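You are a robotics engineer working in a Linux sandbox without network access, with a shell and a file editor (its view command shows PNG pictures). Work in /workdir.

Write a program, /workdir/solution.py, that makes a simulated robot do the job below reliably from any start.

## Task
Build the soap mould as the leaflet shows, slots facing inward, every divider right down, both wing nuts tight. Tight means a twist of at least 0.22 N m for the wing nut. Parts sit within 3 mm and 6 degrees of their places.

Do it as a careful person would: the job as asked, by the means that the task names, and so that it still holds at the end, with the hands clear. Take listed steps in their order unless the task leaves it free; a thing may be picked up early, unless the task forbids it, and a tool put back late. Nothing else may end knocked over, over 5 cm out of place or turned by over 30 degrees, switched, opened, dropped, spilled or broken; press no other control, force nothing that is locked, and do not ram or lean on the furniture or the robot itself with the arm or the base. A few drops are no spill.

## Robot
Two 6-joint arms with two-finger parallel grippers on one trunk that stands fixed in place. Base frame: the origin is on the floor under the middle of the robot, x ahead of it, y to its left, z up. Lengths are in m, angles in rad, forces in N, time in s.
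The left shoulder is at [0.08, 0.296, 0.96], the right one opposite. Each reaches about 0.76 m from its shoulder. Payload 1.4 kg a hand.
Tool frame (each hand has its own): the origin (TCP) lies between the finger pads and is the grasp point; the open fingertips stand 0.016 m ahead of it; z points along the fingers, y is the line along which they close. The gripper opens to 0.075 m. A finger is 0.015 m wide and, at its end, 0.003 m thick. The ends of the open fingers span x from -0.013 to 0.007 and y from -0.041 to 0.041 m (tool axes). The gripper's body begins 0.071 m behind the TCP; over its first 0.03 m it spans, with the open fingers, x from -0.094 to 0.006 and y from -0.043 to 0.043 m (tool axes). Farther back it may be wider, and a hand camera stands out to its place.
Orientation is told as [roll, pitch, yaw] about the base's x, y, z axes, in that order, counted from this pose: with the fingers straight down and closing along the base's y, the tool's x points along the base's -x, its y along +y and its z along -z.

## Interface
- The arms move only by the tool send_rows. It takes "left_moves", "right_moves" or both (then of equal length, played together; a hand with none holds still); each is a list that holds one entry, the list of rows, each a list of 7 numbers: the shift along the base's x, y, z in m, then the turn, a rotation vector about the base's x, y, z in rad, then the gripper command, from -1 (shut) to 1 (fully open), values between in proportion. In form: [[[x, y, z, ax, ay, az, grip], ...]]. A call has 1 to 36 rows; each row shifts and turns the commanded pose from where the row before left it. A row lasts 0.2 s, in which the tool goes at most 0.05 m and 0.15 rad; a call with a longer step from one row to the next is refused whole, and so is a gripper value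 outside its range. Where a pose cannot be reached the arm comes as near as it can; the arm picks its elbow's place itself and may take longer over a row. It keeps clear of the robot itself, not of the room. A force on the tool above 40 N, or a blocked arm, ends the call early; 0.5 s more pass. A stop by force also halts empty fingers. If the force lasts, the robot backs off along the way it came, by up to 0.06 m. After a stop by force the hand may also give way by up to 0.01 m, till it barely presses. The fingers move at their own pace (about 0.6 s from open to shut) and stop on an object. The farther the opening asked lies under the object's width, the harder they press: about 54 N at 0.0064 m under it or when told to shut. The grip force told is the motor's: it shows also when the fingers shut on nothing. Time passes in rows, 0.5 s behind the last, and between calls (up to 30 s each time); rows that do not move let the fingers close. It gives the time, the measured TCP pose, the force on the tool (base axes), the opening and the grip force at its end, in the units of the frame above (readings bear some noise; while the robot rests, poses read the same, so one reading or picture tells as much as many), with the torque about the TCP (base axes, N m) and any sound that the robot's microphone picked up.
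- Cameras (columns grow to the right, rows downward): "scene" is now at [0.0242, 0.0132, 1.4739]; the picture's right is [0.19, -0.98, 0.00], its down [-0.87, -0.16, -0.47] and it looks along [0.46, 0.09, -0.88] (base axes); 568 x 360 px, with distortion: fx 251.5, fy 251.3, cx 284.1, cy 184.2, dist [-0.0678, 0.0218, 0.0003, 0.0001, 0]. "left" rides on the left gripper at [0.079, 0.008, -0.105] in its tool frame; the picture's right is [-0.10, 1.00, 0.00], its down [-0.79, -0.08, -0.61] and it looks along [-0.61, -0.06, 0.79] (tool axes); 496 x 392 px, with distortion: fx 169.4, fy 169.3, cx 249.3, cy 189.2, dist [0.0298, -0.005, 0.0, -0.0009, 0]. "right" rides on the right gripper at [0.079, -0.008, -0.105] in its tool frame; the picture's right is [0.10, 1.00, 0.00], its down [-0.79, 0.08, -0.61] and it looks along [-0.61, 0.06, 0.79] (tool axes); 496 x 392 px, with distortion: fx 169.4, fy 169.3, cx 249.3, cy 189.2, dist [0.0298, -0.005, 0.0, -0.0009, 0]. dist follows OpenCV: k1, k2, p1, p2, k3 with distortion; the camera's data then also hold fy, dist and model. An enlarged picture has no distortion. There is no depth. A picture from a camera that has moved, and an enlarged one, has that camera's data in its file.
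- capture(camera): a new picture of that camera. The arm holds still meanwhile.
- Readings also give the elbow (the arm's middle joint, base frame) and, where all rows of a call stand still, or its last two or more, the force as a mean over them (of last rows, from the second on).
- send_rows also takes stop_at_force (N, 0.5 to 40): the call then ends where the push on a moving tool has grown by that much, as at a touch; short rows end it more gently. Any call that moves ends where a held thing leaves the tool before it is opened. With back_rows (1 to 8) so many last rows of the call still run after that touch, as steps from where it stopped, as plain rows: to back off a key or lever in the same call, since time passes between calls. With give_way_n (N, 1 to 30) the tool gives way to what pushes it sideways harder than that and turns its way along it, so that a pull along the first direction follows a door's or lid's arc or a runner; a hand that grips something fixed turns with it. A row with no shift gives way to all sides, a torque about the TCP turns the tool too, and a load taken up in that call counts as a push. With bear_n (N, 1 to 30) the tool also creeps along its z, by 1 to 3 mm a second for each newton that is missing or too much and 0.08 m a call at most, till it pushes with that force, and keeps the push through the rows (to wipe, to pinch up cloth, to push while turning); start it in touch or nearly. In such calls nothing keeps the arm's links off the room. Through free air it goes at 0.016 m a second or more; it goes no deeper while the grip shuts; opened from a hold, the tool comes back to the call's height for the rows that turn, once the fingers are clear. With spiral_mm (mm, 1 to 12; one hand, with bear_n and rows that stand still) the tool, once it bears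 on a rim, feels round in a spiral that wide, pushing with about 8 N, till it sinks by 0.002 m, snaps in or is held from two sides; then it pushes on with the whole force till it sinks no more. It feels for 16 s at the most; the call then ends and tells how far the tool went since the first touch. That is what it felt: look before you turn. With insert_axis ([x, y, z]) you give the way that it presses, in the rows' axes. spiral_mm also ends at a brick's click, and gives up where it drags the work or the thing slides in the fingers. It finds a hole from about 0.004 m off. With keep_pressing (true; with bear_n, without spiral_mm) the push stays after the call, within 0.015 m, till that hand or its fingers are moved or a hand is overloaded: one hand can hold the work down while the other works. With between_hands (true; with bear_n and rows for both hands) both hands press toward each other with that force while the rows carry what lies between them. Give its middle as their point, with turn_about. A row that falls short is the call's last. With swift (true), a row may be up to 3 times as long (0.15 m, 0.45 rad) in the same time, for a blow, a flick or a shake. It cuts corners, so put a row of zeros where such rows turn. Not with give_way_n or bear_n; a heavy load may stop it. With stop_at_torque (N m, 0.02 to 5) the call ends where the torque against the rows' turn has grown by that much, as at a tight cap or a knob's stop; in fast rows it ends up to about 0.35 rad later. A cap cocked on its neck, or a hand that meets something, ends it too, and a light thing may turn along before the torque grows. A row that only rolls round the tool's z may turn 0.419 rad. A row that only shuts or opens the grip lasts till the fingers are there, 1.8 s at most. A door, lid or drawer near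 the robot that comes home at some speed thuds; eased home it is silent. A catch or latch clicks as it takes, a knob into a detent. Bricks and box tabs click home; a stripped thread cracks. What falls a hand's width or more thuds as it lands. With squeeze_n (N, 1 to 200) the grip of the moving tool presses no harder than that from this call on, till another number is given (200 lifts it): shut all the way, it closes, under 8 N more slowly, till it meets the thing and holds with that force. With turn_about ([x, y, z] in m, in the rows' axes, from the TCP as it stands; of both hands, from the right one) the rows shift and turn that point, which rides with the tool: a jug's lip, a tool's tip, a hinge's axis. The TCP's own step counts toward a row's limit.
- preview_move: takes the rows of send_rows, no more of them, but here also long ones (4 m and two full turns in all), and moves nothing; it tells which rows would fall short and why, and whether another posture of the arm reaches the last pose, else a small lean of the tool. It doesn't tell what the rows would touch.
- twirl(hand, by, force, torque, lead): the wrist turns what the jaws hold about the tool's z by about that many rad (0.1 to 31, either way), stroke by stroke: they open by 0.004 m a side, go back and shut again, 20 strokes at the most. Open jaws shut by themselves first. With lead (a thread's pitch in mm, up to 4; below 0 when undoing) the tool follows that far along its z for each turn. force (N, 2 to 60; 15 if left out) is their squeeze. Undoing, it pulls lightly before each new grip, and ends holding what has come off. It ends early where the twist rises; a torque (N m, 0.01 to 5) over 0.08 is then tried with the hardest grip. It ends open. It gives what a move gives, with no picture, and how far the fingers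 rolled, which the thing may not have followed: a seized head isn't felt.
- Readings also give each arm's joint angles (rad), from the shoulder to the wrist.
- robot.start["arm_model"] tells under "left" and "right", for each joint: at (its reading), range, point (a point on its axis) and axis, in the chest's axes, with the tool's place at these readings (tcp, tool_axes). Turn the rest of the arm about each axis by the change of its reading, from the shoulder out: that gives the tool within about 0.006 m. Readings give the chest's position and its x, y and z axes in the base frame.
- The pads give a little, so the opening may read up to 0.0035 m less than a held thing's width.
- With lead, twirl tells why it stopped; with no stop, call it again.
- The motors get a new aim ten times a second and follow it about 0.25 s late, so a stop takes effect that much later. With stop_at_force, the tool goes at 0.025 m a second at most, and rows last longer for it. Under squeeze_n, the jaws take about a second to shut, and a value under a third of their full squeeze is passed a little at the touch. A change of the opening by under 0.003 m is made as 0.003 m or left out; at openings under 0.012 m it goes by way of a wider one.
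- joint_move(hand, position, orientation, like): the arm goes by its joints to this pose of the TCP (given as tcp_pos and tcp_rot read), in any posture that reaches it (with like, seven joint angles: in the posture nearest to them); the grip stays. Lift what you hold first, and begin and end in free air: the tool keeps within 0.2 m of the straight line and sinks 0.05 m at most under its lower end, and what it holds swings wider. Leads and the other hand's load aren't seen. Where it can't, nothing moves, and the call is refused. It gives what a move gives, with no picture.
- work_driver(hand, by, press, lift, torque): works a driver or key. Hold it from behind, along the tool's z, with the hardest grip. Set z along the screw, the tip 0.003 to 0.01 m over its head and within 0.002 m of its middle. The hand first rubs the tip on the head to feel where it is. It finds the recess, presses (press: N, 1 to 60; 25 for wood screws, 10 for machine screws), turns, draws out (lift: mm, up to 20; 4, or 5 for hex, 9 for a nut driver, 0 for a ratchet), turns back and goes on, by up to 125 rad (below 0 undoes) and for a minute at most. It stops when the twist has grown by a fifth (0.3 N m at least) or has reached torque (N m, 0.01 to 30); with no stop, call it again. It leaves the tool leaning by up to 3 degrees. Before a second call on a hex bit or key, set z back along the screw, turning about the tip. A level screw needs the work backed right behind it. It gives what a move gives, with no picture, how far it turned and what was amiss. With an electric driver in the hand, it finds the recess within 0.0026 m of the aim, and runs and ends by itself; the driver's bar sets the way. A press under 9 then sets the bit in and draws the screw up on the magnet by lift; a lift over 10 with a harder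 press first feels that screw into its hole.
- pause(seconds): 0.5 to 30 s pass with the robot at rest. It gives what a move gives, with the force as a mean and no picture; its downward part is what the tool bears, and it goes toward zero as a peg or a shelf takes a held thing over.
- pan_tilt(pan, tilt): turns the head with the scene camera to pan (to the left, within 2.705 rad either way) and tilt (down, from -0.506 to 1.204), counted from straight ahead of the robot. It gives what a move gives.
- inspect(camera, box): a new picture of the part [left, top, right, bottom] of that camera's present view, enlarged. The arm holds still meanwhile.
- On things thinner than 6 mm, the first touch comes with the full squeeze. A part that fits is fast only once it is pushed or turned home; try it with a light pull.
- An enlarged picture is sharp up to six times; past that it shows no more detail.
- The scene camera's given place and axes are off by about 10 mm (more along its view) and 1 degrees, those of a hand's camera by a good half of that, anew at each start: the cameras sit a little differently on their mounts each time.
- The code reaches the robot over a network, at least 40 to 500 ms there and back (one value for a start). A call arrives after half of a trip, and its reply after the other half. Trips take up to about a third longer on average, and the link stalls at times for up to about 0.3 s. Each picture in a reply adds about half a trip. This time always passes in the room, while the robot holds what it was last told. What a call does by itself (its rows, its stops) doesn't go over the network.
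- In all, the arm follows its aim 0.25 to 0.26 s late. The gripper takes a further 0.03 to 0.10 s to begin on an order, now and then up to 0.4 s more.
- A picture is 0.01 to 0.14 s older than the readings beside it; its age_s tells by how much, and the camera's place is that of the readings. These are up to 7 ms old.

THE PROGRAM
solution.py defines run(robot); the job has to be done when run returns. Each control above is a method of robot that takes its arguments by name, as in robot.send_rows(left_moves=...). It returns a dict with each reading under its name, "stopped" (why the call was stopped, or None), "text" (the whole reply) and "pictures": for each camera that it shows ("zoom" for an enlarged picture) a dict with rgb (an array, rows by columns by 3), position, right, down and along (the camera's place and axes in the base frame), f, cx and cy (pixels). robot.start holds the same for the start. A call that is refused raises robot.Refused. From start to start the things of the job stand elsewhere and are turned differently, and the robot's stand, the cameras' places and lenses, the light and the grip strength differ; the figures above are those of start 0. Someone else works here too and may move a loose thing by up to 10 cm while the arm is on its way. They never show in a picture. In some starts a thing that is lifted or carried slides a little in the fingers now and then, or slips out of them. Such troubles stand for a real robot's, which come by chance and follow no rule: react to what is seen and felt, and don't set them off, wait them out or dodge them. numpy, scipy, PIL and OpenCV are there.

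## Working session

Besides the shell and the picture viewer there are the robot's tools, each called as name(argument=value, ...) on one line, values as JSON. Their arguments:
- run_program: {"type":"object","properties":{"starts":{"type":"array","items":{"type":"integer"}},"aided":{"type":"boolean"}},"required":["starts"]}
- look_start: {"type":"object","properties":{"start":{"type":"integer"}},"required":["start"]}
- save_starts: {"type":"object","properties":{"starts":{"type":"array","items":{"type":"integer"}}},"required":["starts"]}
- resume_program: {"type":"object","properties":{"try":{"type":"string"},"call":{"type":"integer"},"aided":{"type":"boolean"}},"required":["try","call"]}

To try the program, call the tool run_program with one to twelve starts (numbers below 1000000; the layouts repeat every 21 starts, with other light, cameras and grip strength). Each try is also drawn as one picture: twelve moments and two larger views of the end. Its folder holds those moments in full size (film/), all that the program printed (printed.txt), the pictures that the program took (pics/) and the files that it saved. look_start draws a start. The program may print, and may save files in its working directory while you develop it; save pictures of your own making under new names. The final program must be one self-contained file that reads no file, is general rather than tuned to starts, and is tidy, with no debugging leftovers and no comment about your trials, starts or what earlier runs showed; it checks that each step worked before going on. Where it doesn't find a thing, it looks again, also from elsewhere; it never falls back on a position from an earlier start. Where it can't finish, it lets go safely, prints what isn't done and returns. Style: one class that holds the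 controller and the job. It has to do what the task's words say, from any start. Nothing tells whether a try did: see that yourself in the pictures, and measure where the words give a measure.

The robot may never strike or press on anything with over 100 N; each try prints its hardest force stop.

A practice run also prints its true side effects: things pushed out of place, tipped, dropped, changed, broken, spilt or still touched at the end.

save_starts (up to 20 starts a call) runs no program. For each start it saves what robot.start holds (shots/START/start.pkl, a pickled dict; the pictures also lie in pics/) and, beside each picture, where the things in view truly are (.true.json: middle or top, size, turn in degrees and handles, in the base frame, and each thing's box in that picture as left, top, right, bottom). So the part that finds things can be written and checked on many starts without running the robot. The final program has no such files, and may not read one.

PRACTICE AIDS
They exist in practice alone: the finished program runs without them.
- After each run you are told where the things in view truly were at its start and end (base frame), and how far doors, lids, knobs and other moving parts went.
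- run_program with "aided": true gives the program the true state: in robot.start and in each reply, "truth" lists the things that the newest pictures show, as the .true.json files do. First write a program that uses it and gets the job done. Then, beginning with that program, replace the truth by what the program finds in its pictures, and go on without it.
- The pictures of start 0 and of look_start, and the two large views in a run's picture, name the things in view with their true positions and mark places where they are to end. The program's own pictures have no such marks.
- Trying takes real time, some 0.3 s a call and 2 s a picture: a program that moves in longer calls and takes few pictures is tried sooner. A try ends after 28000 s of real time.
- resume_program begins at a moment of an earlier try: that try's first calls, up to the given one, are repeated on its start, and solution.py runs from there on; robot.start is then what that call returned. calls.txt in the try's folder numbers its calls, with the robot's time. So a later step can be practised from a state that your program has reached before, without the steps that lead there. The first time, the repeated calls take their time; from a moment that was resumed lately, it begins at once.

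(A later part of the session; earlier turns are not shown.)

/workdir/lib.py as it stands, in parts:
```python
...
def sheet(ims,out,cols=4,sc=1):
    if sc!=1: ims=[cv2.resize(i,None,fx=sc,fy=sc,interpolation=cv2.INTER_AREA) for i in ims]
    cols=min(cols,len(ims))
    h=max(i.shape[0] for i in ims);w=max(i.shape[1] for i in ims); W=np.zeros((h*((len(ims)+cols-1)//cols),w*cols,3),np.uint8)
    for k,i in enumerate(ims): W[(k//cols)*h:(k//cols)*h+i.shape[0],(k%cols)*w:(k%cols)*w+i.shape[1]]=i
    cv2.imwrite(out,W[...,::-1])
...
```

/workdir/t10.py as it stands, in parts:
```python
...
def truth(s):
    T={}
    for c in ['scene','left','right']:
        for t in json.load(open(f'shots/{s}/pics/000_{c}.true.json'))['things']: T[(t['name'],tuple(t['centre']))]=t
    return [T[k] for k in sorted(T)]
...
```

```bash
cd /workdir && cat src/c_vision.py lib.py models.py
```

```text
# ------------------------------------------------------------------ pictures

def classify(image):
    """Flags for each pixel the colours it may have. The green table top sets the white balance."""
    image = cv2.GaussianBlur(image, (0, 0), 0.6) + 2
    r, g, b = np.moveaxis(image, 2, 0)
    table = (r < 0.89 * g) & (b < 0.88 * g) & (g > 40)
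    if table.mean() > 0.03:
        r, b = r * 0.78 / np.median(r[table] / g[table]), b * 0.795 / np.median(b[table] / g[table])
    top = np.maximum(np.maximum(r, g), b)
    rich = 1 - np.minimum(np.minimum(r, g), b) / top
    bright = top / (np.median(g[table]) if table.mean() > 0.03 else np.median(top))
    hue = np.arctan2(g - b, r - g) / DEG
    green = (hue > 112) & (rich > 0.14)
    flags = {GREEN: green,
             GREY: (rich < 0.25) & (bright < 0.7) & ~(green & (hue > 122)),
             WHITE: (rich < 0.17) & (bright > 0.7) & ~green | (image.min(2) > 215),
             LIGHT: (hue > 47) & (hue < 90) & (rich > 0.2) & (rich < 0.64) & (bright > 0.5),
             DARK: (hue > 10) & (hue < 49) & (rich > 0.17),
             GOLD: (hue > 47) & (hue < 105) & (rich > 0.57),
             PURPLE: (hue > -100) & (hue < -5) & (rich > 0.12)}
    return sum(mask.astype(np.uint8) * np.uint8(colour) for colour, mask in flags.items())


def make_view(picture):
    """An undistorted and labelled picture with its pinhole data."""
    rgb, f, centre = picture["rgb"], picture["f"], np.array([picture["cx"], picture["cy"]], float)
    if "dist" in picture:
        lens = np.array([[f, 0, centre[0]], [0, picture["fy"], centre[1]], [0, 0, 1]])
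        ideal = np.array([[f, 0, centre[0]], [0, f, centre[1]], [0, 0, 1]])
        maps = cv2.initUndistortRectifyMap(lens, np.array(picture["dist"], float), None, ideal,
                                           rgb.shape[1::-1], cv2.CV_32FC1)
        rgb = cv2.remap(rgb, *maps, cv2.INTER_LINEAR, borderMode=cv2.BORDER_REPLICATE)
    image = cv2.GaussianBlur(rgb.astype(np.float32), (0, 0), 0.7)
    axes = Rotation.from_matrix(np.array([picture[k] for k in ("right", "down", "along")]).T).as_matrix()
    return Record(image=image, labels=classify(image), f=f, centre=centre, size=np.array(rgb.shape[1::-1]),
                  stated=pose(picture["position"], axes))


def project(view, points):
    return view.f * points[..., :2] / points[..., 2:].clip(1e-4) + view.centre


def read_pixels(image, pixels):
    """Interpolated values of a picture at any array of pixel places."""
    flat = pixels.astype(np.float32).reshape(len(pixels), -1, 2)
    mode = cv2.INTER_NEAREST if image.dtype == np.uint8 else cv2.INTER_LINEAR
    values = cv2.remap(image, flat[..., 0], flat[..., 1], mode, borderMode=cv2.BORDER_REPLICATE)
    return values.reshape(pixels.shape[:-1] + image.shape[2:])


def edges_in_sight(shape, frame, scene):
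    """The edge points of a shape that the camera sees, and which of them border on another colour.

    frame is the shape's pose and scene a list of (shape, pose), all in the camera's frame.
    """
    eye = inv(frame)[:3, 3]
    sight = unit(eye - shape.at)
    one, two = (shape.one * sight).sum(1), (shape.two * sight).sum(1)
    rim = (one * two < 0) & shape.convex
    seen = np.where(shape.round, rim, (np.maximum(one, two) > 0.02) | ~shape.convex)
    index = np.flatnonzero(seen & (np.abs((shape.along * sight).sum(1)) < 0.97))
    points = apply(frame, shape.at[index] + 0.15 * MM * shape.out[index])
    across = unit(np.cross(shape.along[index], sight[index]))
    across *= np.where((across * shape.out[index]).sum(1) < 0, -1, 1)[:, None]
    beyond = 3 * apply(frame, shape.at[index] + 1.0 * MM * across)
    hidden, outline = np.zeros(len(index), bool), rim[index] & ~shape.metal[index]
    for other, place in scene:
        back = inv(place)
        hidden |= crossed(other, apply(back, points), back[:3, 3])
        if other.colour == shape.colour:
            outline[outline] = ~crossed(other, apply(back, beyond[outline]), back[:3, 3])
    return index[~hidden], across[~hidden], outline[~hidden]


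def search_edges(view, shape, frame, sight, reach):
    """Looks across each edge point, up to reach pixels each way, for steps of the right colours."""
    index, across, outline = sight
    points = apply(frame, shape.at[index])
    pixels = project(view, points)
    ok = (points[:, 2] > 0.02) & (pixels > 4).all(1) & (pixels < view.size - 5).all(1) & (outline | (reach <= 4))
    if not ok.any():
        return None
    index, across, outline, points, pixels = index[ok], across[ok], outline[ok], points[ok], pixels[ok]
    along = unit(project(view, points + 0.1 * MM * shape.along[index] @ frame[:3, :3].T) - pixels)
    normal = along[:, ::-1] * (-1, 1)
    outward = project(view, points + 0.1 * MM * across @ frame[:3, :3].T) - pixels
    normal *= np.sign((normal * outward).sum(1))[:, None]
    steps = np.arange(-reach - 3, reach + 4)
    line = pixels[:, None] + steps[:, None] * normal[:, None]
    profile = sum(read_pixels(view.image, line + k * along[:, None]) for k in (-1.5, 0, 1.5)) / 3
    labels = read_pixels(view.labels, line)
    slope = norm(profile[:, 2:] - profile[:, :-2], axis=2)
    before, here, after = slope[:, 1:-3], slope[:, 2:-2], slope[:, 3:-1]
    own = labels & (GOLD | LIGHT | WHITE if shape.colour == GOLD else shape.colour) > 0
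    grey = (labels & GREY > 0) & ~own
    inner, outer = own[:, :-6] | own[:, 1:-5], own[:, 6:]
    covered = grey[:, :-6] | grey[:, 6:]
    right = np.where(outline[:, None], inner & ~outer, inner | outer) & ~covered | shape.metal[index, None]
    weight = np.where((here > before) & (here >= after) & (here > 6) & right, (here / 30).clip(0, 1), 0)
    fine = (0.5 * (before - after) / (before - 2 * here + after).clip(None, -1e-6)).clip(-0.5, 0.5)
    return Record(view=view, index=index, normal=normal, weight=weight, counts=outline & ~covered[:, reach],
                  found=steps[3:-3] + fine + (pixels * normal).sum(1)[:, None])


def fit(views, camera, doubt, bodies, covers=(), reaches=(12, 8, 6, 4, 3, 2, 2)):
    """Moves the camera and the bodies until their edges lie on those of the pictures.

    doubt is the covariance of the camera's pose. A body has a shape, a pose, and a slack for each shift and
    turn in its own axes; a held one is posed in the camera's frame, as are the covers, which only hide things.
    Each body is given its match (the share of its outline that was found) and the support (how many points).
    """
    start, rest = camera, [body.pose for body in bodies]
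    prior = np.diag(np.concatenate([np.zeros(6)] + [1 / np.square(body.slack) for body in bodies]))
    prior[:6, :6] = inv(doubt)

    def frame_of(body):
        return body.pose if body.held else inv(camera) @ body.pose

    for reach in reaches:
        scene = [(body.shape, frame_of(body)) for body in bodies]
        searches = []
        for k, (shape, frame) in enumerate(scene):
            sight = edges_in_sight(shape, frame, scene + list(covers))
            searches += [(k, s) for view in views if (s := search_edges(view, shape, frame, sight, reach))]
        for _ in range(3):
            drift = np.concatenate([gap(start, camera)] +
                                   [gap(np.eye(4), inv(r) @ body.pose) for r, body in zip(rest, bodies)])
            matrix, pull = prior.copy(), -prior @ drift
            tally = np.zeros((len(bodies), 3))
            for k, s in searches:
                body, frame, rows = bodies[k], frame_of(bodies[k]), np.arange(len(s.index))
                local = body.shape.at[s.index]
                points = apply(frame, local)
                scale = s.view.f / points[:, 2].clip(0.01)
                noise = np.hypot(max(0.7, reach / 2.5), 0.15 * MM * scale)
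                misses = s.found - (project(s.view, points) * s.normal).sum(1)[:, None]
                weights = s.weight * np.exp(-0.5 * (misses / noise[:, None]) ** 2)
                best = weights.argmax(1)
                s.miss, s.trust = misses[rows, best], weights[rows, best]
                good = (s.weight[rows, best] > 0) & (np.abs(s.miss) < 1.5 * noise)
                tally[k] += (good & s.counts).sum(), s.counts.sum(), good.sum()
                push = np.c_[s.normal, -(s.normal * points[:, :2]).sum(1) * scale / s.view.f] * scale[:, None]
                outer, inner = push @ camera[:3, :3].T, push @ frame[:3, :3]
                s.slopes = np.c_[-outer, -np.cross(points @ camera[:3, :3].T, outer), inner, np.cross(local, inner)]
                s.slopes[:, :6] *= not body.held
                slots = np.r_[0:6, 6 + 6 * k:12 + 6 * k]
                weighted = s.slopes.T * (s.trust / (2 * noise) ** 2)
                matrix[np.ix_(slots, slots)] += weighted @ s.slopes
                pull[slots] += weighted @ s.miss
            step = np.linalg.solve(matrix, pull).reshape(-1, 6)
            camera = moved(camera, step[0, :3], step[0, 3:])
            for body, change in zip(bodies, step[1:]):
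                body.pose = body.pose @ pose(change[:3], turn(change[3:]))
    for body, (found, wanted, support) in zip(bodies, tally):
        body.match, body.support = found / max(wanted, 1), support
    return Record(camera=camera, doubt=inv(matrix), searches=searches)


def silhouette(view, shape, frame, shrink=1):
    """Mask of the pixels that a shape covers, in the picture reduced by a factor."""
    mask = np.zeros(-(-view.size[::-1] // shrink), np.uint8)
    for corners in shape.solids:
        points = apply(frame, corners)
        if points[:, 2].min() > 0.01:
            pixels = (project(view, points) / shrink).clip(-5000, 5000)
            cv2.fillConvexPoly(mask, cv2.convexHull((8 * pixels).round().astype(np.int32)), 1, shift=3)
    return mask
import pickle,inspect,glob
for _f in sorted(glob.glob('/workdir/src/[a-d]_*.py')): exec(compile(open(_f).read(),_f,'exec'))
np.set_printoptions(precision=2,suppress=True,linewidth=200)
def white(rgb):
    m=np.median(rgb[300:390,200:300].reshape(-1,3).astype(float),0); return (m[1]/m).astype(np.float32)
def gains_of(st,side): return white(pickle.load(open(f'/workdir/shots/{st}/start.pkl','rb'))['pictures'][side]['rgb'])
def sheet(ims,out,cols=4,sc=1):
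    if sc!=1: ims=[cv2.resize(i,None,fx=sc,fy=sc,interpolation=cv2.INTER_AREA) for i in ims]
    cols=min(cols,len(ims))
    h=max(i.shape[0] for i in ims);w=max(i.shape[1] for i in ims); W=np.zeros((h*((len(ims)+cols-1)//cols),w*cols,3),np.uint8)
    for k,i in enumerate(ims): W[(k//cols)*h:(k//cols)*h+i.shape[0],(k%cols)*w:(k%cols)*w+i.shape[1]]=i
    cv2.imwrite(out,W[...,::-1])
COL=np.array([np.mean([c for b,c in enumerate([[0,130,0],[40,40,40],[255,255,255],[240,210,130],[150,60,20],[255,140,0],[150,0,255]]) if k>>b&1] or [[0,160,255]],0) for k in range(128)]).astype(np.uint8)
def draw(v,scene,covers=(),sc=1,text=None):
    img=cv2.resize(v.image.clip(0,255).astype(np.uint8),None,fx=sc,fy=sc,interpolation=cv2.INTER_CUBIC)
    for S,T in scene:
        k,_,o=edges_in_sight(S,T,list(scene)+list(covers)); X=apply(T,S.at[k]); uv=(project(v,X)+.5)*sc-.5
        for p,oo,z in zip(uv,o,X[:,2]):
            if abs(p).max()<5000 and z>0.01: cv2.circle(img,tuple(int(round(x*8)) for x in p),5,(255,0,0) if oo else (0,80,255),-1,cv2.LINE_AA,3)
    if text: cv2.putText(img,text,(3,12),0,0.45,(255,255,0),1,cv2.LINE_AA)
    return img
def body(shape,T,slack=(1e-5,)*6,held=False): return Record(shape=shape,pose=T,slack=np.array(slack),held=held)
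WIDE=np.diag([.02]*3+[.06]*3)**2
def coarse(v,S,T,rng=0.13):
    m=np.where(v.labels&S.colour>0,1,np.where(v.labels&GREY>0,0,-1)).astype(np.float32)
    R=int(v.f*rng); best=None
    for a in np.radians([-6,-3,0,3,6]):
        T1=moved(T,spin=unit(T[:3,3])*a)
        s=silhouette(v,S,T1).astype(np.float32); s=s-0.5*(cv2.dilate(s,np.ones((15,15)))-s)
        c=cv2.matchTemplate(cv2.copyMakeBorder(m,R,R,R,R,cv2.BORDER_CONSTANT,value=0),s,cv2.TM_CCORR)
        _,mx,_,loc=cv2.minMaxLoc(c)
        if best is None or mx>best[0]: best=(mx,T1,np.array(loc)-R)
    _,T1,d=best; c=np.clip(project(v,T1[:3,3]),0,v.size)
    a=unit(np.r_[(c-v.centre)/v.f,1]);b=unit(np.r_[(c+d-v.centre)/v.f,1])
    return pose(axes=turn(np.cross(a,b)))@T1
def bundle(model,names,sets,par={},iters=4,reaches=(3,2,2),step=2.0,slack=(.02,)*3+(.06,)*3):
    """sets: list of [views,T(cam frame),covers(list or fn)]; model returns dict for make_shape"""
    par={**{k:p.default for k,p in inspect.signature(model).parameters.items()},**par}
    for it in range(iters):
        S=make_shape(**model(**par),step=step)
        def pts(m):
            so=m['solids']; P=[so[int(s)][int(a)]*(1-t)+so[int(s)][int(b)]*t for s,a,b,t in S.source]; a=np.arange(16)*np.pi/8
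            for z,r,_ in m.get('rings',()): P+=list(np.c_[r*np.cos(a),r*np.sin(a),z+0*a])
            return np.array(P)/1e3
        dP=[(pts(model(**{**par,n:par[n]+0.1}))-S.at)/0.1 for n in names]
        A=np.eye(len(names))*0.5;B=np.zeros(len(names));rs=[]
        for st in sets:
            b=body(S,st[1],slack,True); res=fit(st[0],np.eye(4),WIDE,[b],st[2],reaches); st[1]=b.pose
            if not res.searches: continue
            J=np.vstack([np.c_[s.slopes[:,6:],np.array([(d[s.index]*s.slopes[:,6:9]).sum(1) for d in dP]).T] for _,s in res.searches])
            R=np.concatenate([s.miss for _,s in res.searches]);W=np.concatenate([s.trust for _,s in res.searches])
            H=(J.T*W)@J;g=(J.T*W)@R; H[:6,:6]+=np.diag(1/np.square(slack))
            G=np.linalg.solve(H[:6,:6],H[:6,6:]); A+=H[6:,6:]-H[6:,:6]@G; B+=g[6:]-G.T@g[:6]; rs.append((np.sqrt((W*R*R).sum()/max(W.sum(),1e-6)),b.match))
        x=np.linalg.solve(A,B)
        for n,d in zip(names,x): par[n]=round(float(par[n]+d),2)
    print({n:par[n] for n in names},np.sqrt(np.diag(inv(A))).round(2)); rs=np.array(rs); print('rms',np.median(rs[:,0]).round(2),'match',np.sort(rs[:,1])[:12])
    return par,make_shape(**model(**par))
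from lib import *
def base(L=135,W=75,H=18,gd=10,gl=122.7,g0=46.5,g1=59.5,sx=110.5,sr=4,sh=88):
    s=[rod(sx,sr,H,sh),rod(-sx,sr,H,sh),box(-L,L,-W,W,0,gd),box(-L,L,-g0,g0,gd,H)]
    for a in(1,-1):
        s+=[box(-L,L,a*g1,a*W,gd,H),box(a*gl,a*L,g0,g1,gd,H),box(a*gl,a*L,-g0,-g1,gd,H)]
    return dict(colour=DARK,solids=s,metal=(0,1))
def side(L=122,H=48,t=2,b=8,c0=2.5,c1=44.5,c2=49.5,e0=86,e1=97,w=6):
    s=[box(-L,L,-w,t,0,H),box(-L,L,t,w,0,b)]
    for a in(1,-1): s+=[box(a*u,a*v,t,w,b,H) for u,v in((c0,c1),(c2,e0),(e1,L))]
    return dict(colour=LIGHT,solids=s)
def end(L=50,H=40,t=1,c=2.5,w=5): return dict(colour=LIGHT,solids=[box(-L,L,-w,t,0,H),box(-L,-c,t,w,0,H),box(c,L,t,w,0,H)])
def longdiv(L=90,H=36,b=18,c0=2.5,c1=42,c2=47,w=2):
    return dict(colour=WHITE,solids=[box(-L,L,-w,w,0,b)]+[box(a*u,a*v,-w,w,b,H) for a in(1,-1) for u,v in((c0,c1),(c2,L))])
def cross(L=50,H=40,b=18,c=2.5,tw=15,T=54,w=2):
    return dict(colour=PURPLE,solids=[box(-L,L,-w,w,b,H),box(-L,-c,-w,w,0,b),box(c,L,-w,w,0,b),box(-tw,tw,-w,w,H,T)])
def bar(L=68,W=9,H=16,b=6,l=60,r=4.6):
    return dict(colour=DARK,solids=[box(-L,L,-W,W,b,H),box(-L,-l,-W,W,0,b),box(l,L,-W,W,0,b)],rings=[(H,r,1)])
def nut(r=7.5,h=10,hr=4,t=1.5,x0=7,z0=1.5,x1=12,z1=4,x2=19,z2=13,x3=18.5,z3=19,x4=13,z4=19.5,x5=6,z5=9):
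    w=[(x0,z0),(x1,z1),(x2,z2),(x3,z3),(x4,z4),(x5,z5)]
    return dict(colour=GOLD,solids=[rod(0,r,0,h)]+[np.array([[a*x,y,z] for x,z in w for y in(-t,t)]) for a in(1,-1)],rings=[(h,hr,1),(0,hr,-1)])
```

```bash
cd /workdir && cat dev.py kin.py solution.py t5.py t6.py t7.py t8.py t9.py t10.py; ls pics start0/pics; ls runs/*
```

```text
import numpy as np, pickle
from scipy.spatial.transform import Rotation as Rot
from kin import *
np.set_printoptions(precision=4,suppress=True,linewidth=200)
def rpy(r): return Rot.from_euler('xyz',r).as_matrix()@DOWN
def lg(R): return Rot.from_matrix(R).as_rotvec()
def ori(yaw=0,tilt=0,roll=0):
    "yaw deg about z, tilt deg forward (about closing axis)"
    return rv([0,0,np.radians(yaw)])@rv([0,-np.radians(tilt),0])@rv([np.radians(roll),0,0])@DOWN
class D:
    def __init__(s,robot):
        s.r=robot; s.last=robot.start; s.g={k:2*robot.start[k+'_gripper_width']/0.075-1 for k in('left','right')}
        s.g={k:min(1,v) for k,v in s.g.items()}
        s.cmd={k:s.pose(k) for k in('left','right')}; s.log=[]
    def pose(s,k): return np.array(s.last[k+'_tcp_pos']),rpy(s.last[k+'_tcp_rot'])
    def rows(s,k,rows,**kw):
        r=s.r.send_rows(**{k+'_moves':[[list(map(float,x)) for x in rows]]},**kw); s.last=r
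        p,R=s.cmd[k]
        for x in rows: p=p+np.array(x[:3]); R=rv(x[3:6])@R
        s.cmd[k]=(p,R); s.g[k]=rows[-1][6]
        return r
    def go(s,k,p,R,g=None,step=0.04,**kw):
        p0,R0=s.cmd[k]; d=np.array(p)-p0; w=lg(R@R0.T); g=s.g[k] if g is None else g
        n=int(max(1,np.ceil(np.linalg.norm(d)/step),np.ceil(np.linalg.norm(w)/0.14)))
        r=s.rows(k,[list(d/n)+list(w/n)+[g]]*n,**kw); s.rep(k); return r
    def rep(s,k,tag=''):
        p,R=s.pose(k); r=s.last
        print(tag,k,'t',r['time'],'p',p,'err mm',((p-s.cmd[k][0])*1000).round(1),'deg',np.degrees(lg(R@s.cmd[k][1].T)).round(1),'F',r[k+'_ft_force'],'T',r[k+'_torque'],'w',r[k+'_gripper_width'],r[k+'_gripper_force'],r['stopped'],[ (a,b) for a,b in r.items() if 'reach' in a or 'sound' in a or 'heard' in a])
    def shot(s,k,tag,pt=None,half=60):
        if pt is None: r=s.r.capture(camera=k); pic=r['pictures'][k]
        else:
            u,v=pt
            r=s.r.inspect(camera=k,box=[int(u-half),int(v-half*0.79),int(u+half),int(v+half*0.79)]); pic=r['pictures']['zoom']
        s.log.append(dict(tag=tag,side=k,pic=pic,read={a:b for a,b in s.last.items() if a!='pictures'},truth=r.get('truth')))
        return pic
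    def uv(s,pic,X):
        d=np.array(X)-pic['position']; z=d@pic['along']
        return pic['cx']+pic['f']*(d@pic['right'])/z,pic['cy']+pic['f']*(d@pic['down'])/z
    def save(s,n): pickle.dump(s.log,open('/workdir/data/'+n+'.pkl','wb'))
import numpy as np, pickle
from scipy.spatial.transform import Rotation as Rot
def rv(v): return Rot.from_rotvec(v).as_matrix()
DOWN=np.diag([-1.,1,-1])
class Chain:
    def __init__(s,start,side):
        m=start['arm_model'][side]; k=[0,1,3,4,5,6]
        s.q0=np.array(m['at'])[k]; s.lim=np.array(m['range'])[k]
        c=np.array(start['chest position'])
        s.pt=np.array(m['point'])[k]+c; s.ax=np.array(m['axis'])[k]; s.ax/=np.linalg.norm(s.ax,axis=1)[:,None]
        s.p0=np.array(m['tcp'])+c; s.R0=Rot.from_matrix(np.array(m['tool_axes']).T).as_matrix()
    def fk(s,q,jac=False):
        R=np.eye(3); t=np.zeros(3); A=[];P=[]
        for i in range(6):
            a=R@s.ax[i]; p=R@s.pt[i]+t; A.append(a);P.append(p)
            Q=rv(a*(q[i]-s.q0[i])); R=Q@R; t=Q@(t-p)+p
        p=R@s.p0+t; Rt=R@s.R0
        if jac:
            A=np.array(A);P=np.array(P)
            return p,Rt,np.vstack([np.cross(A,p-P).T,A.T]),P
        return p,Rt
    def ik(s,p,R,q=None):
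        q=(s.q0 if q is None else q).copy()
        for it in range(60):
            pp,RR,J,_=s.fk(q,True)
            e=np.r_[p-pp,0.2*Rot.from_matrix(R@RR.T).as_rotvec()]; J[3:]*=0.2
            if np.linalg.norm(e)<1e-5: break
            d=np.linalg.solve(J.T@J+1e-5*np.eye(6),J.T@e); d*=min(1,0.4/np.abs(d).max()); q+=d
        return q,np.linalg.norm(e),np.minimum(q-s.lim[:,0],s.lim[:,1]-q)
if __name__=='__main__':
    np.set_printoptions(precision=4,suppress=True,linewidth=200)
    for st in (0,1):
      d=pickle.load(open(f'shots/{st}/start.pkl','rb'))
      for side in('left','right'):
        c=Chain(d,side)
        p,R,J,P=c.fk(np.array([0,0,np.pi/2,0,np.pi/2,0]),True)
        print(side,p,R.round(3).tolist());print(P.tolist());print(J[3:].T.round(3).tolist())
    c=Chain(d,'left')
    for tilt in (0,10,20,30,45,-20,-45):
      print('tilt',tilt)
      for z in (0.75,0.78,0.81,0.84,0.87,0.9,0.95,1.0):
        ok=[]
        q=None
        for r in np.arange(0.1,0.8,0.01):
            R=rv([0,-np.radians(tilt),0])@DOWN
            q,e,m=c.ik(np.array([0.06+r,0.3,z]),R,q)
            if e<1e-4 and m.min()>0: ok.append(r)
        print('  ',z,(round(min(ok),2),round(max(ok),2),len(ok)) if ok else None,end='')
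      print()
import sys,os; sys.path.insert(0,'/workdir')
from dev import *
def run(robot):
    d=D(robot); rep=d.rep; d.rep=lambda *a:None
    k='left'; ch=Chain(robot.start,k)
    d.go(k,[0.47,0.17,0.88],ori(-30,10))
    def step(v):
        d.rows(k,[list(np.array(v)/1e3)+[0,0,0,1]]); d.shot(k,'s',(248,125),130); d.log[-1]['cmd']=d.cmd[k]
    t=np.array([0.3,0.95,0]); r=np.array([0.95,-0.3,0]); z=np.array([0,0,1])
    for ax in (t,r,z):
        for sg,n in ((1,7),(-1,8)):
            for i in range(n): step(ax*sg*0.8)
    for v in (10*t,-10*t,10*r,-10*r,10*z,-10*z,-5*z,-5*z): step(v)
    d.save('p3'); d.rep=rep
    off=np.radians([0.9,-0.27,1.2,-1.5,1.96,-0.48])
    def true_go(p,R,g=None,**kw):
        q,e,m=ch.ik(np.array(p),R); p,R=ch.fk(q-off); return d.go(k,p,R,g,**kw)
    R=ori(-7,25)
    true_go([0.509,0.24,0.87],R,0)
    true_go([0.509,0.24,0.818],R,0,step=0.02)
    d.shot(k,'stud',(248,170),60)
    d.rows(k,[[0,0,0,0,0,0,-1]]); d.rep(k,'shut'); d.shot(k,'stud',(248,170),100)
    for i in range(4):
        d.rows(k,[[-0.005,0,0,0,0,0,-1]]*3); d.rep(k,'drag'); r=robot.capture(camera='scene'); print([ (t['centre'],t['yaw']) for t in r['truth'] if t['name']=='mould base'])
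    for i in range(4):
        d.rows(k,[[0,-0.005,0,0,0,0,-1]]*4); d.rep(k,'drag'); r=robot.capture(camera='scene'); print([ (t['centre'],t['yaw']) for t in r['truth'] if t['name']=='mould base'])
    for i in range(2):
        d.rows(k,[[0,0,0,0,0,0.05,-1]]*3); d.rep(k,'turn'); r=robot.capture(camera='scene'); print([ (t['centre'],t['yaw']) for t in r['truth'] if t['name']=='mould base'])
    d.rows(k,[[0,0,0,0,0,0,0]]); d.rows(k,[[0,0,0.03,0,0,0,0]]*3)
from lib import *
from kin import Chain
from dev import rpy
from scipy.optimize import least_squares
D=pickle.load(open('data/cal.pkl','rb'))
for st in (0,2):
  for k in('left','right'):
    E=[e for e in D if e['st']==st and e['side']==k]; ch=Chain(pickle.load(open(f'shots/{st}/start.pkl','rb')),k)
    Q=np.array([np.delete(e['q'],2) for e in E])
    def feats(q):
        p,R,J,P=ch.fk(q,True); A=J[3:].T
        com=[None,(P[1]+P[2])/2,(P[2]+P[3])/2,(P[3]+P[4])/2,P[5],p+R@[-0.044,0,-0.1]]; m=[0,1.5,1.0,0.4,0.4,0.7]
        return np.array([sum(A[i]@np.cross(com[j]-P[i],[0,0,-9.8*m[j]]) for j in range(max(i,1),6)) for i in range(6)])
    F=np.array([feats(q) for q in Q])
    def res(x,mode):
        o=[]
        for e,q,f in zip(E,Q,F):
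            p,R=ch.fk(q); X=inv(pose(p,R))@e['Cr']
            dq=x[:6]+(x[12:18]*f if mode>0 else 0)
            p,R=ch.fk(q+dq); C=pose(p,R)@X@pose(x[6:9],turn(x[9:12]))
            o.append(gap(C,e['Ct'])*np.r_[[1000]*3,[57.3*4]*3])
        return np.r_[np.ravel(o),x[:6]*10,x[6:9]*100,x[9:12]*100,x[12:]*10]
    for mode in(0,1):
        r=least_squares(res,np.zeros(18),args=(mode,),loss='soft_l1'); x=r.x; R=r.fun[:6*len(E)].reshape(-1,6)/[1,1,1,4,4,4]
        print(st,k,mode,'off',np.degrees(x[:6]),'cam',x[6:9]*1e3,np.degrees(x[9:12]),'sag',np.degrees(x[12:]),'rms',R.std(0))
    dq=[]
    for e,q,rr in zip(E,Q,R):
        p,R_,J,P=ch.fk(q,True); J=J.copy(); J[:3]=np.cross(J[3:].T,e['Cr'][:3,3]-P).T
        dq.append(np.degrees(np.linalg.solve(J,np.r_[rr[:3]/1e3,np.radians(rr[3:])])))
    print('   joint resid std',np.std(dq,0)); 
    if st==0 and k=='left':
        for a,b in zip(dq,F): print('     ',a,b)
from models import *
S=make_shape(**base()); R=[]
for f,st,B in(('p2_509',0,level(.509,.13,.74,np.radians(-90))),('p2_484',2,level(.484,.043,.74,np.radians(-67)))):
    for e in pickle.load(open(f'data/{f}.pkl','rb')):
        if e['tag']!='base':continue
        v=make_view(e['pic']); T=coarse(v,S,inv(v.stated)@B); b=body(S,T,(.02,)*3+(.06,)*3,True)
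        res=fit([v],np.eye(4),WIDE,[b],reaches=(30,20,12,8,6,4,3,2)); R.append((b.match,len(R),v,b.pose,T,res))
R.sort(key=lambda r:r[0]); print(np.array([r[0] for r in R]))
sheet([draw(r[2],[(S,r[3])]) for r in R[:3]]+[draw(Record(**{**vars(r[2]),'image':COL[r[2].labels]}),[(S,r[4])]) for r in R[:3]],'v/m.png',3)
from models import *
def feat(rgb):
    im=cv2.GaussianBlur(rgb.astype(np.float32),(0,0),1.0)+2
    r,g,b=np.moveaxis(im,2,0); a=np.log(r/g);c=np.log(b/g); m=(a<-0.13)&(c<-0.15)
    ga=np.exp([-0.25-np.median(a[m]),0,-0.23-np.median(c[m])]); im=im*ga
    r,g,b=np.moveaxis(im,2,0)
    gm=cv2.morphologyEx(im.astype(np.float32),cv2.MORPH_GRADIENT,np.ones((3,3))).max(2)<14
    return np.degrees(np.arctan2(g-b,r-g))[gm],(np.ptp(im,axis=2)/im.max(2))[gm],(im.max(2)/np.median(g[m]))[gm],ga
H=0;H2=0
for f in('p1','p2_509','p2_484'):
    G=[]
    for e in pickle.load(open(f'data/{f}.pkl','rb')):
        h,s,v,ga=feat(e['pic']['rgb']); G.append(ga); H=H+np.histogram2d(s,h,[100,135],[[0,1],[-90,180]])[0]; k=s>0.1; H2=H2+np.histogram2d(v[k],h[k],[100,135],[[0,2.2],[-90,180]])[0]
    print(np.std(G,0))
ims=[]
for H,top in((H,1),(H2,2.2)):
  H=np.log1p(H); H=(H/H.max()*255).astype(np.uint8); H=cv2.applyColorMap(cv2.resize(H,(675,400)),cv2.COLORMAP_TURBO)
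  for x in range(-80,180,20):
    u=int((x+90)*2.5); cv2.line(H,(u,390),(u,400),(255,255,255)); cv2.putText(H,'%d'%x,(u-10,385),0,0.4,(255,255,255))
  for y in np.arange(0,top,top/10):
    u=int(y*400/top); cv2.line(H,(0,u),(8,u),(255,255,255)); cv2.putText(H,'%.2f'%y,(10,u+4),0,0.4,(255,255,255))
  ims.append(H[...,::-1])
sheet(ims,'v/m.png')
from models import *
from dev import rpy
from scipy.optimize import least_squares
np.set_printoptions(precision=2,suppress=True,linewidth=200)
P0=dict(xt=-1.5,t0=2.3,t1=6.4,t2=10,t3=17,s1=-18.5,s2=-32,s3=-46,d=0.3)
def fingers(w,xt,t0,t1,t2,t3,s1,s2,s3,d):
    lv=[(16,xt,t0,0),(-1,s1,t1,d),(-15,s2,t2,d),(-28,s3,t3,d),(-60,-90,24,d)]
    so=[]
    for a in(1,-1):
        for u,v in zip(lv,lv[1:]):
            so.append(np.array([[x,a*(w/2+y),z] for z,xs,t,dd in(u,v) for x,y in((7,dd),(7,t),(xs,dd),(xs,dd+2))]))
    return dict(colour=GREY,solids=so)
sets=[]
for f in('p2_509','p2_484'):
  L=[e for e in pickle.load(open(f'data/{f}.pkl','rb')) if e['tag']=='fing']
  for k in('left','right'):
    E=[e for e in L if e['side']==k]; rd=E[0]['read']; Tt=pose(rd[k+'_tcp_pos'],rpy(rd[k+'_tcp_rot']))
    vs=[make_view(e['pic']) for e in E]; ws=[e['read'][k+'_gripper_width']*1e3 for e in E]
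    S=make_shape(**fingers(ws[0],**P0),step=1.5); T0=inv(vs[0].stated)@Tt
    b=body(S,T0,(.01,)*3+(.007,)*3,True); fit(vs[:1],np.eye(4),WIDE,[b],reaches=(50,35,20,12,8,6,5)); print(b.match,b.support,gap(inv(T0),inv(b.pose))*[1e3,1e3,1e3,57,57,57])
    sets.append([vs,ws,b.pose,T0])
names=list(P0); par=dict(P0)
for it,reach in enumerate((8,6,5,5,5)):
    obs=[]
    for si,(vs,ws,T,T0) in enumerate(sets):
        for v,w in zip(vs[:2],ws):
            S=make_shape(**fingers(w,**par),step=1.5); s=search_edges(v,S,T,edges_in_sight(S,T,[(S,T)]),reach)
            m=s.found-(project(v,apply(T,S.at[s.index]))*s.normal).sum(1)[:,None]; W=s.weight*np.exp(-.5*(m/reach)**2); j=W.argmax(1); i=np.arange(len(j)); ok=(W[i,j]>0.1)&(S.at[s.index][:,2]>-0.028)
            obs.append((si,v,w,S.source[s.index[ok]],s.normal[ok],s.found[i,j][ok]))
    def res(x):
        p=dict(zip(names,x[:len(names)])); o=[]; d=x[len(names):].reshape(-1,6)
        for si,v,w,src,n,fd in obs:
            so=np.array(fingers(w,**p)['solids']); s_,a,b=src[:,:3].astype(int).T; t=src[:,3:]
            X=(so[s_,a]*(1-t)+so[s_,b]*t)/1e3; T=sets[si][2]@pose(d[si,:3]/1e3,turn(d[si,3:]/100))
            o.append((project(v,apply(T,X))*n).sum(1)-fd)
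        for si,s in enumerate(sets): o.append(gap(np.eye(4),inv(s[3])@s[2]@pose(d[si,:3]/1e3,turn(d[si,3:]/100)))/np.r_[[.005]*3,[.002]*3])
        return np.concatenate(o)
    r=least_squares(res,np.r_[[par[n] for n in names],np.zeros(6*len(sets))],loss='soft_l1'); par=dict(zip(names,r.x[:len(names)].round(2)))
    for s,d in zip(sets,r.x[len(names):].reshape(-1,6)): s[2]=s[2]@pose(d[:3]/1e3,turn(d[3:]/100))
    print({k:float(v) for k,v in par.items()},np.median(abs(r.fun)))
for s in sets: print(gap(np.eye(4),s[3]@inv(s[2]))*[1e3,1e3,1e3,57,57,57])
sheet([draw(s[0][j],[(make_shape(**fingers(s[1][j],**par),step=1.5),s[2])]) for s,j in zip(sets,(0,1,2,0))],'v/m.png')
from models import *
from dev import rpy
from kin import Chain
np.set_printoptions(precision=2,suppress=True,linewidth=200)
S=make_shape(**base(gd=10.5,sx=110,sr=3.85)); B=level(.509,.13,.74,np.radians(-90)); ch=Chain(pickle.load(open('shots/0/start.pkl','rb')),'left')
T=None;q0=None; off=np.radians([0.9,-0.27,1.2,-1.5,1.96,-0.48])
for e in pickle.load(open('data/p3.pkl','rb')):
    v=make_view(e['pic']); rd=e['read']; H=pose(rd['left_tcp_pos'],rpy(rd['left_tcp_rot']))
    T=coarse(v,S,inv(v.stated)@B) if T is None else T
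    b=body(S,T,(.02,)*3+(.06,)*3,True); fit([v],np.eye(4),WIDE,[b],reaches=(20,12,8,6,4,3,2,2)); T=b.pose
    X=inv(H)@v.stated@pose([.0023,.0039,.0032],turn(np.radians([.1,.63,.42]))) if q0 is None else X
    Ht=B@inv(T)@inv(X)
    qc=ch.ik(*e['cmd'])[0]; qr=ch.ik(H[:3,3],H[:3,:3])[0]; qt=ch.ik(Ht[:3,3],Ht[:3,:3])[0]
    if q0 is None: q0=qc; p0=e['cmd'][0]; d0=qt-qr; e0=Ht[:3,3]-H[:3,3]
    print('cmd',(e['cmd'][0]-p0)*1e3,'read-cmd',(H[:3,3]-e['cmd'][0])*1e3,np.degrees(qr-qc),'true-read',(Ht[:3,3]-H[:3,3]-e0)*1e3,np.degrees(qt-qr-d0)[[0,4,5]])
from lib import *
import json
from dev import rpy
np.set_printoptions(precision=3,suppress=True,linewidth=200)
def truth(s):
    T={}
    for c in ['scene','left','right']:
        for t in json.load(open(f'shots/{s}/pics/000_{c}.true.json'))['things']: T[(t['name'],tuple(t['centre']))]=t
    return [T[k] for k in sorted(T)]
if __name__=='__main__':
 for s in range(20):
    d=pickle.load(open(f'shots/{s}/start.pkl','rb')); ch={k:make_chain(d['arm_model'][k],np.array(d['chest position'])) for k in('left','right')}
    if s<1:
      for k in ch:
        H=pose(d[k+'_tcp_pos'],rpy(d[k+'_tcp_rot'])); q,m=inverse(ch[k],H); print(q+STRAIGHT,d[k+'_joint angles'],m,gap(forward(ch[k],q)[0],H),ch[k].limits.ravel())
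    line=''
    for t in truth(s):
        n=t['name']
        if n not in('long mould side','short mould end','clamp bar','long divider','cross divider'): continue
        yaw=np.radians(t['yaw']+(90 if n=='clamp bar' else 0)); half={'long mould side':.06,'short mould end':.03,'clamp bar':.04,'long divider':.06,'cross divider':.0}[n]
        P=level(t['centre'][0],t['centre'][1],t['foot_top_z'][1]-0.002,yaw); best=None
        for slop in (0,15,30,45,60):
          for tl in (0,10,20,30,40,50):
            G=np.array([P@pose((x,0,0),turn(UP*(f+sl*slop*DEG))@turn([0,a*tl*DEG,0])@FINGERS_DOWN) for x in(-half,0,half) for f in(0,np.pi) for a in(1,-1) for sl in(1,-1)])
            U=G.copy();U[:,2,3]+=0.04
            m=max(np.minimum(inverse(c,G)[1],inverse(c,U)[1]).max() for c in ch.values())
            if m>0.08: best=(slop,tl);break
          if best:break
        if best is None or best[0]>0 or best[1]>20: line+=f" {n.split()[0]}-{n.split()[-1]}{t['centre'][:2]}:{best}"
    print(s,line)
pics:

start0/pics:
000_left.json
000_left.png
000_right.json
000_right.png
000_scene.json
000_scene.png
runs/002_start1:
pics

runs/003_start0:
calls.txt
film
film.png
pics
printed.txt
solution.py

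runs/004_start0:
calls.txt
film
film.png
pics
printed.txt
solution.py

runs/005_start0:
calls.txt
film
film.png
pics
printed.txt
solution.py

runs/005_start2:
calls.txt
film
film.png
pics
printed.txt
solution.py

runs/006_start0:
calls.txt
film
film.png
pics
printed.txt
solution.py
```

View /workdir/start0/pics/000_scene.png

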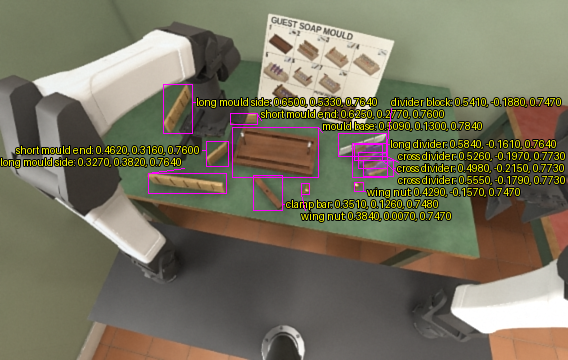

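```bash
cd /workdir && export OMP_NUM_THREADS=1 OPENBLAS_NUM_THREADS=1 && cat > t11.py <<'E'
from models import *
L=pickle.load(open('data/p1.pkl','rb'))
for i,e in enumerate(L): print(i,e['tag'],e['side'],e['pic']['rgb'].shape,round(e['pic']['f']),np.round(e['pic']['position'],3))
ims=[]
for i,e in enumerate(L):
    im=e['pic']['rgb'].copy(); im=cv2.resize(im,(400,316)); cv2.putText(im,f"{i} {e['tag']}",(3,14),0,0.5,(255,255,0),1); ims.append(im)
sheet(ims,'v/m.png',5,0.8)
E
python3 t11.py; cat runs/004_start0/solution.py; python3 -c "
from t10 import *
for t in truth(0): print(t)
"
```

```text
0 base left (392, 496, 3) 169 [0.33 0.24 0.98]
1 base left (388, 496, 3) 281 [0.33 0.24 0.98]
2 base left (388, 496, 3) 696 [0.33 0.24 0.98]
3 base left (388, 496, 3) 940 [0.33 0.24 0.98]
4 side left (392, 496, 3) 169 [0.32 0.39 0.94]
5 side left (388, 496, 3) 235 [0.32 0.39 0.94]
6 side left (388, 496, 3) 717 [0.32 0.39 0.94]
7 side left (388, 496, 3) 693 [0.32 0.39 0.94]
8 side left (392, 496, 3) 169 [0.25 0.39 0.93]
9 side left (388, 496, 3) 236 [0.25 0.39 0.93]
10 side left (388, 496, 3) 698 [0.25 0.39 0.93]
11 side left (388, 496, 3) 702 [0.25 0.39 0.93]
12 bar left (392, 496, 3) 169 [0.23 0.11 0.86]
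13 bar left (388, 496, 3) 421 [0.23 0.11 0.86]
14 bar left (388, 496, 3) 999 [0.23 0.11 0.86]
15 nut right (392, 496, 3) 169 [ 0.36 -0.17  0.9 ]
16 nut right (388, 496, 3) 987 [ 0.36 -0.17  0.9 ]
17 nut right (388, 496, 3) 466 [ 0.36 -0.17  0.9 ]
18 nut right (392, 496, 3) 169 [ 0.35 -0.25  0.85]
19 nut right (388, 496, 3) 984 [ 0.35 -0.25  0.85]
20 nut right (392, 496, 3) 169 [ 0.34 -0.08  0.85]
21 nut right (388, 496, 3) 983 [ 0.34 -0.08  0.85]
22 div right (392, 496, 3) 169 [ 0.41 -0.27  0.93]
23 div right (388, 496, 3) 419 [ 0.41 -0.27  0.93]
import sys,os; sys.path.insert(0,'/workdir')
from dev import *
def run(robot):
    print(os.getcwd())
    d=D(robot)
    k='left'
    # following behaviour
    d.go(k,[0.35,0.25,0.92],ori())
    for i in range(2): d.rows(k,[[0,0,0,0,0,0,1]]); d.rep(k,'still')
    for ax in range(3):
        for sg in (1,-1):
            for i in range(5):
                x=[0]*6+[1]; x[ax]=0.001*sg
                d.rows(k,[x]); d.rep(k,f'ax{ax}{sg}')
    def look(k,p,R,tag,pts):
        d.go(k,p,R); pic=d.shot(k,tag)
        for X,h in pts:
            u,v=d.uv(pic,X); u=np.clip(u,h,496-h); v=np.clip(v,h*.8,392-h*.8)
            d.shot(k,tag,(u,v),h)
    look(k,[0.42,0.2,0.9],ori(-20,15),'base',[([0.509,0.13,0.76],150),([0.509,0.245,0.78],60),([0.45,0.245,0.76],45)])
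    look(k,[0.40,0.38,0.84],ori(0,0),'side',[([0.327,0.382,0.76],180),([0.327,0.47,0.76],60),([0.462,0.316,0.76],60)])
    look(k,[0.33,0.38,0.83],ori(0,0),'side',[([0.327,0.382,0.76],180),([0.327,0.47,0.76],60),([0.327,0.382,0.76],60)])
    look(k,[0.35,0.1,0.80],ori(0,25),'bar',[([0.351,0.126,0.75],100),([0.384,0.007,0.75],42)])
    d.go(k,[0.3,0.35,0.95],ori())
    k='right'
    look(k,[0.44,-0.157,0.79],ori(0,0),'nut',[([0.429,-0.157,0.747],42),([0.5,-0.215,0.77],90)])
    look(k,[0.42,-0.157,0.78],ori(50,20),'nut',[([0.429,-0.157,0.747],42)])
    look(k,[0.42,-0.157,0.78],ori(-50,20),'nut',[([0.429,-0.157,0.747],42)])
    look(k,[0.50,-0.215,0.85],ori(30,15),'div',[([0.54,-0.19,0.77],100)])
    d.save('p1')
{'name': 'clamp bar', 'centre': [0.351, 0.126, 0.748], 'size': [0.018, 0.136, 0.016], 'yaw': 139.0, 'tilt': 0, 'foot_top_z': [0.74, 0.756], 'box': [487, 164, 508, 211]}
{'name': 'clamp bar', 'centre': [0.539, 0.411, 0.748], 'size': [0.018, 0.136, 0.016], 'yaw': 6.0, 'tilt': 0, 'foot_top_z': [0.74, 0.756], 'box': [495, 249, 512, 258]}
{'name': 'cross divider', 'centre': [0.498, -0.215, 0.773], 'size': [0.1, 0.004, 0.054], 'yaw': -58.0, 'tilt': 0, 'foot_top_z': [0.746, 0.8]}
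{'name': 'cross divider', 'centre': [0.526, -0.197, 0.773], 'size': [0.1, 0.004, 0.054], 'yaw': -58.0, 'tilt': 0, 'foot_top_z': [0.746, 0.8]}
{'name': 'cross divider', 'centre': [0.555, -0.179, 0.773], 'size': [0.1, 0.004, 0.054], 'yaw': -58.0, 'tilt': 0, 'foot_top_z': [0.746, 0.8]}
{'name': 'divider block', 'centre': [0.541, -0.188, 0.747], 'size': [0.07, 0.122, 0.014], 'yaw': -58.0, 'tilt': 0, 'foot_top_z': [0.74, 0.754]}
{'name': 'long divider', 'centre': [0.584, -0.161, 0.764], 'size': [0.18, 0.004, 0.036], 'yaw': -58.0, 'tilt': 0, 'foot_top_z': [0.746, 0.782], 'box': [297, 241, 304, 254]}
{'name': 'long mould side', 'centre': [0.327, 0.382, 0.764], 'size': [0.244, 0.012, 0.048], 'yaw': 92.0, 'tilt': 0, 'foot_top_z': [0.74, 0.788]}
{'name': 'long mould side', 'centre': [0.65, 0.533, 0.764], 'size': [0.244, 0.012, 0.048], 'yaw': 178.0, 'tilt': 0, 'foot_top_z': [0.74, 0.788], 'box': [479, 277, 513, 308]}
{'name': 'mould base', 'centre': [0.509, 0.13, 0.784], 'size': [0.27, 0.15, 0.088], 'yaw': -90.0, 'tilt': 0, 'foot_top_z': [0.74, 0.828], 'box': [382, 206, 513, 269]}
{'name': 'short mould end', 'centre': [0.462, 0.316, 0.76], 'size': [0.1, 0.01, 0.04], 'yaw': -31.0, 'tilt': 0, 'foot_top_z': [0.74, 0.78], 'box': [497, 234, 512, 253]}
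{'name': 'short mould end', 'centre': [0.625, 0.277, 0.76], 'size': [0.1, 0.01, 0.04], 'yaw': -76.0, 'tilt': 0, 'foot_top_z': [0.74, 0.78], 'box': [435, 262, 483, 276]}
{'name': 'wing nut', 'centre': [0.384, 0.007, 0.747], 'size': [0.038, 0.015, 0.02], 'yaw': 160.0, 'tilt': 90, 'foot_top_z': [0.74, 0.755], 'box': [426, 188, 447, 200]}
{'name': 'wing nut', 'centre': [0.429, -0.157, 0.747], 'size': [0.038, 0.015, 0.02], 'yaw': -32.0, 'tilt': 90, 'foot_top_z': [0.74, 0.755], 'box': [347, 191, 363, 202]}
```

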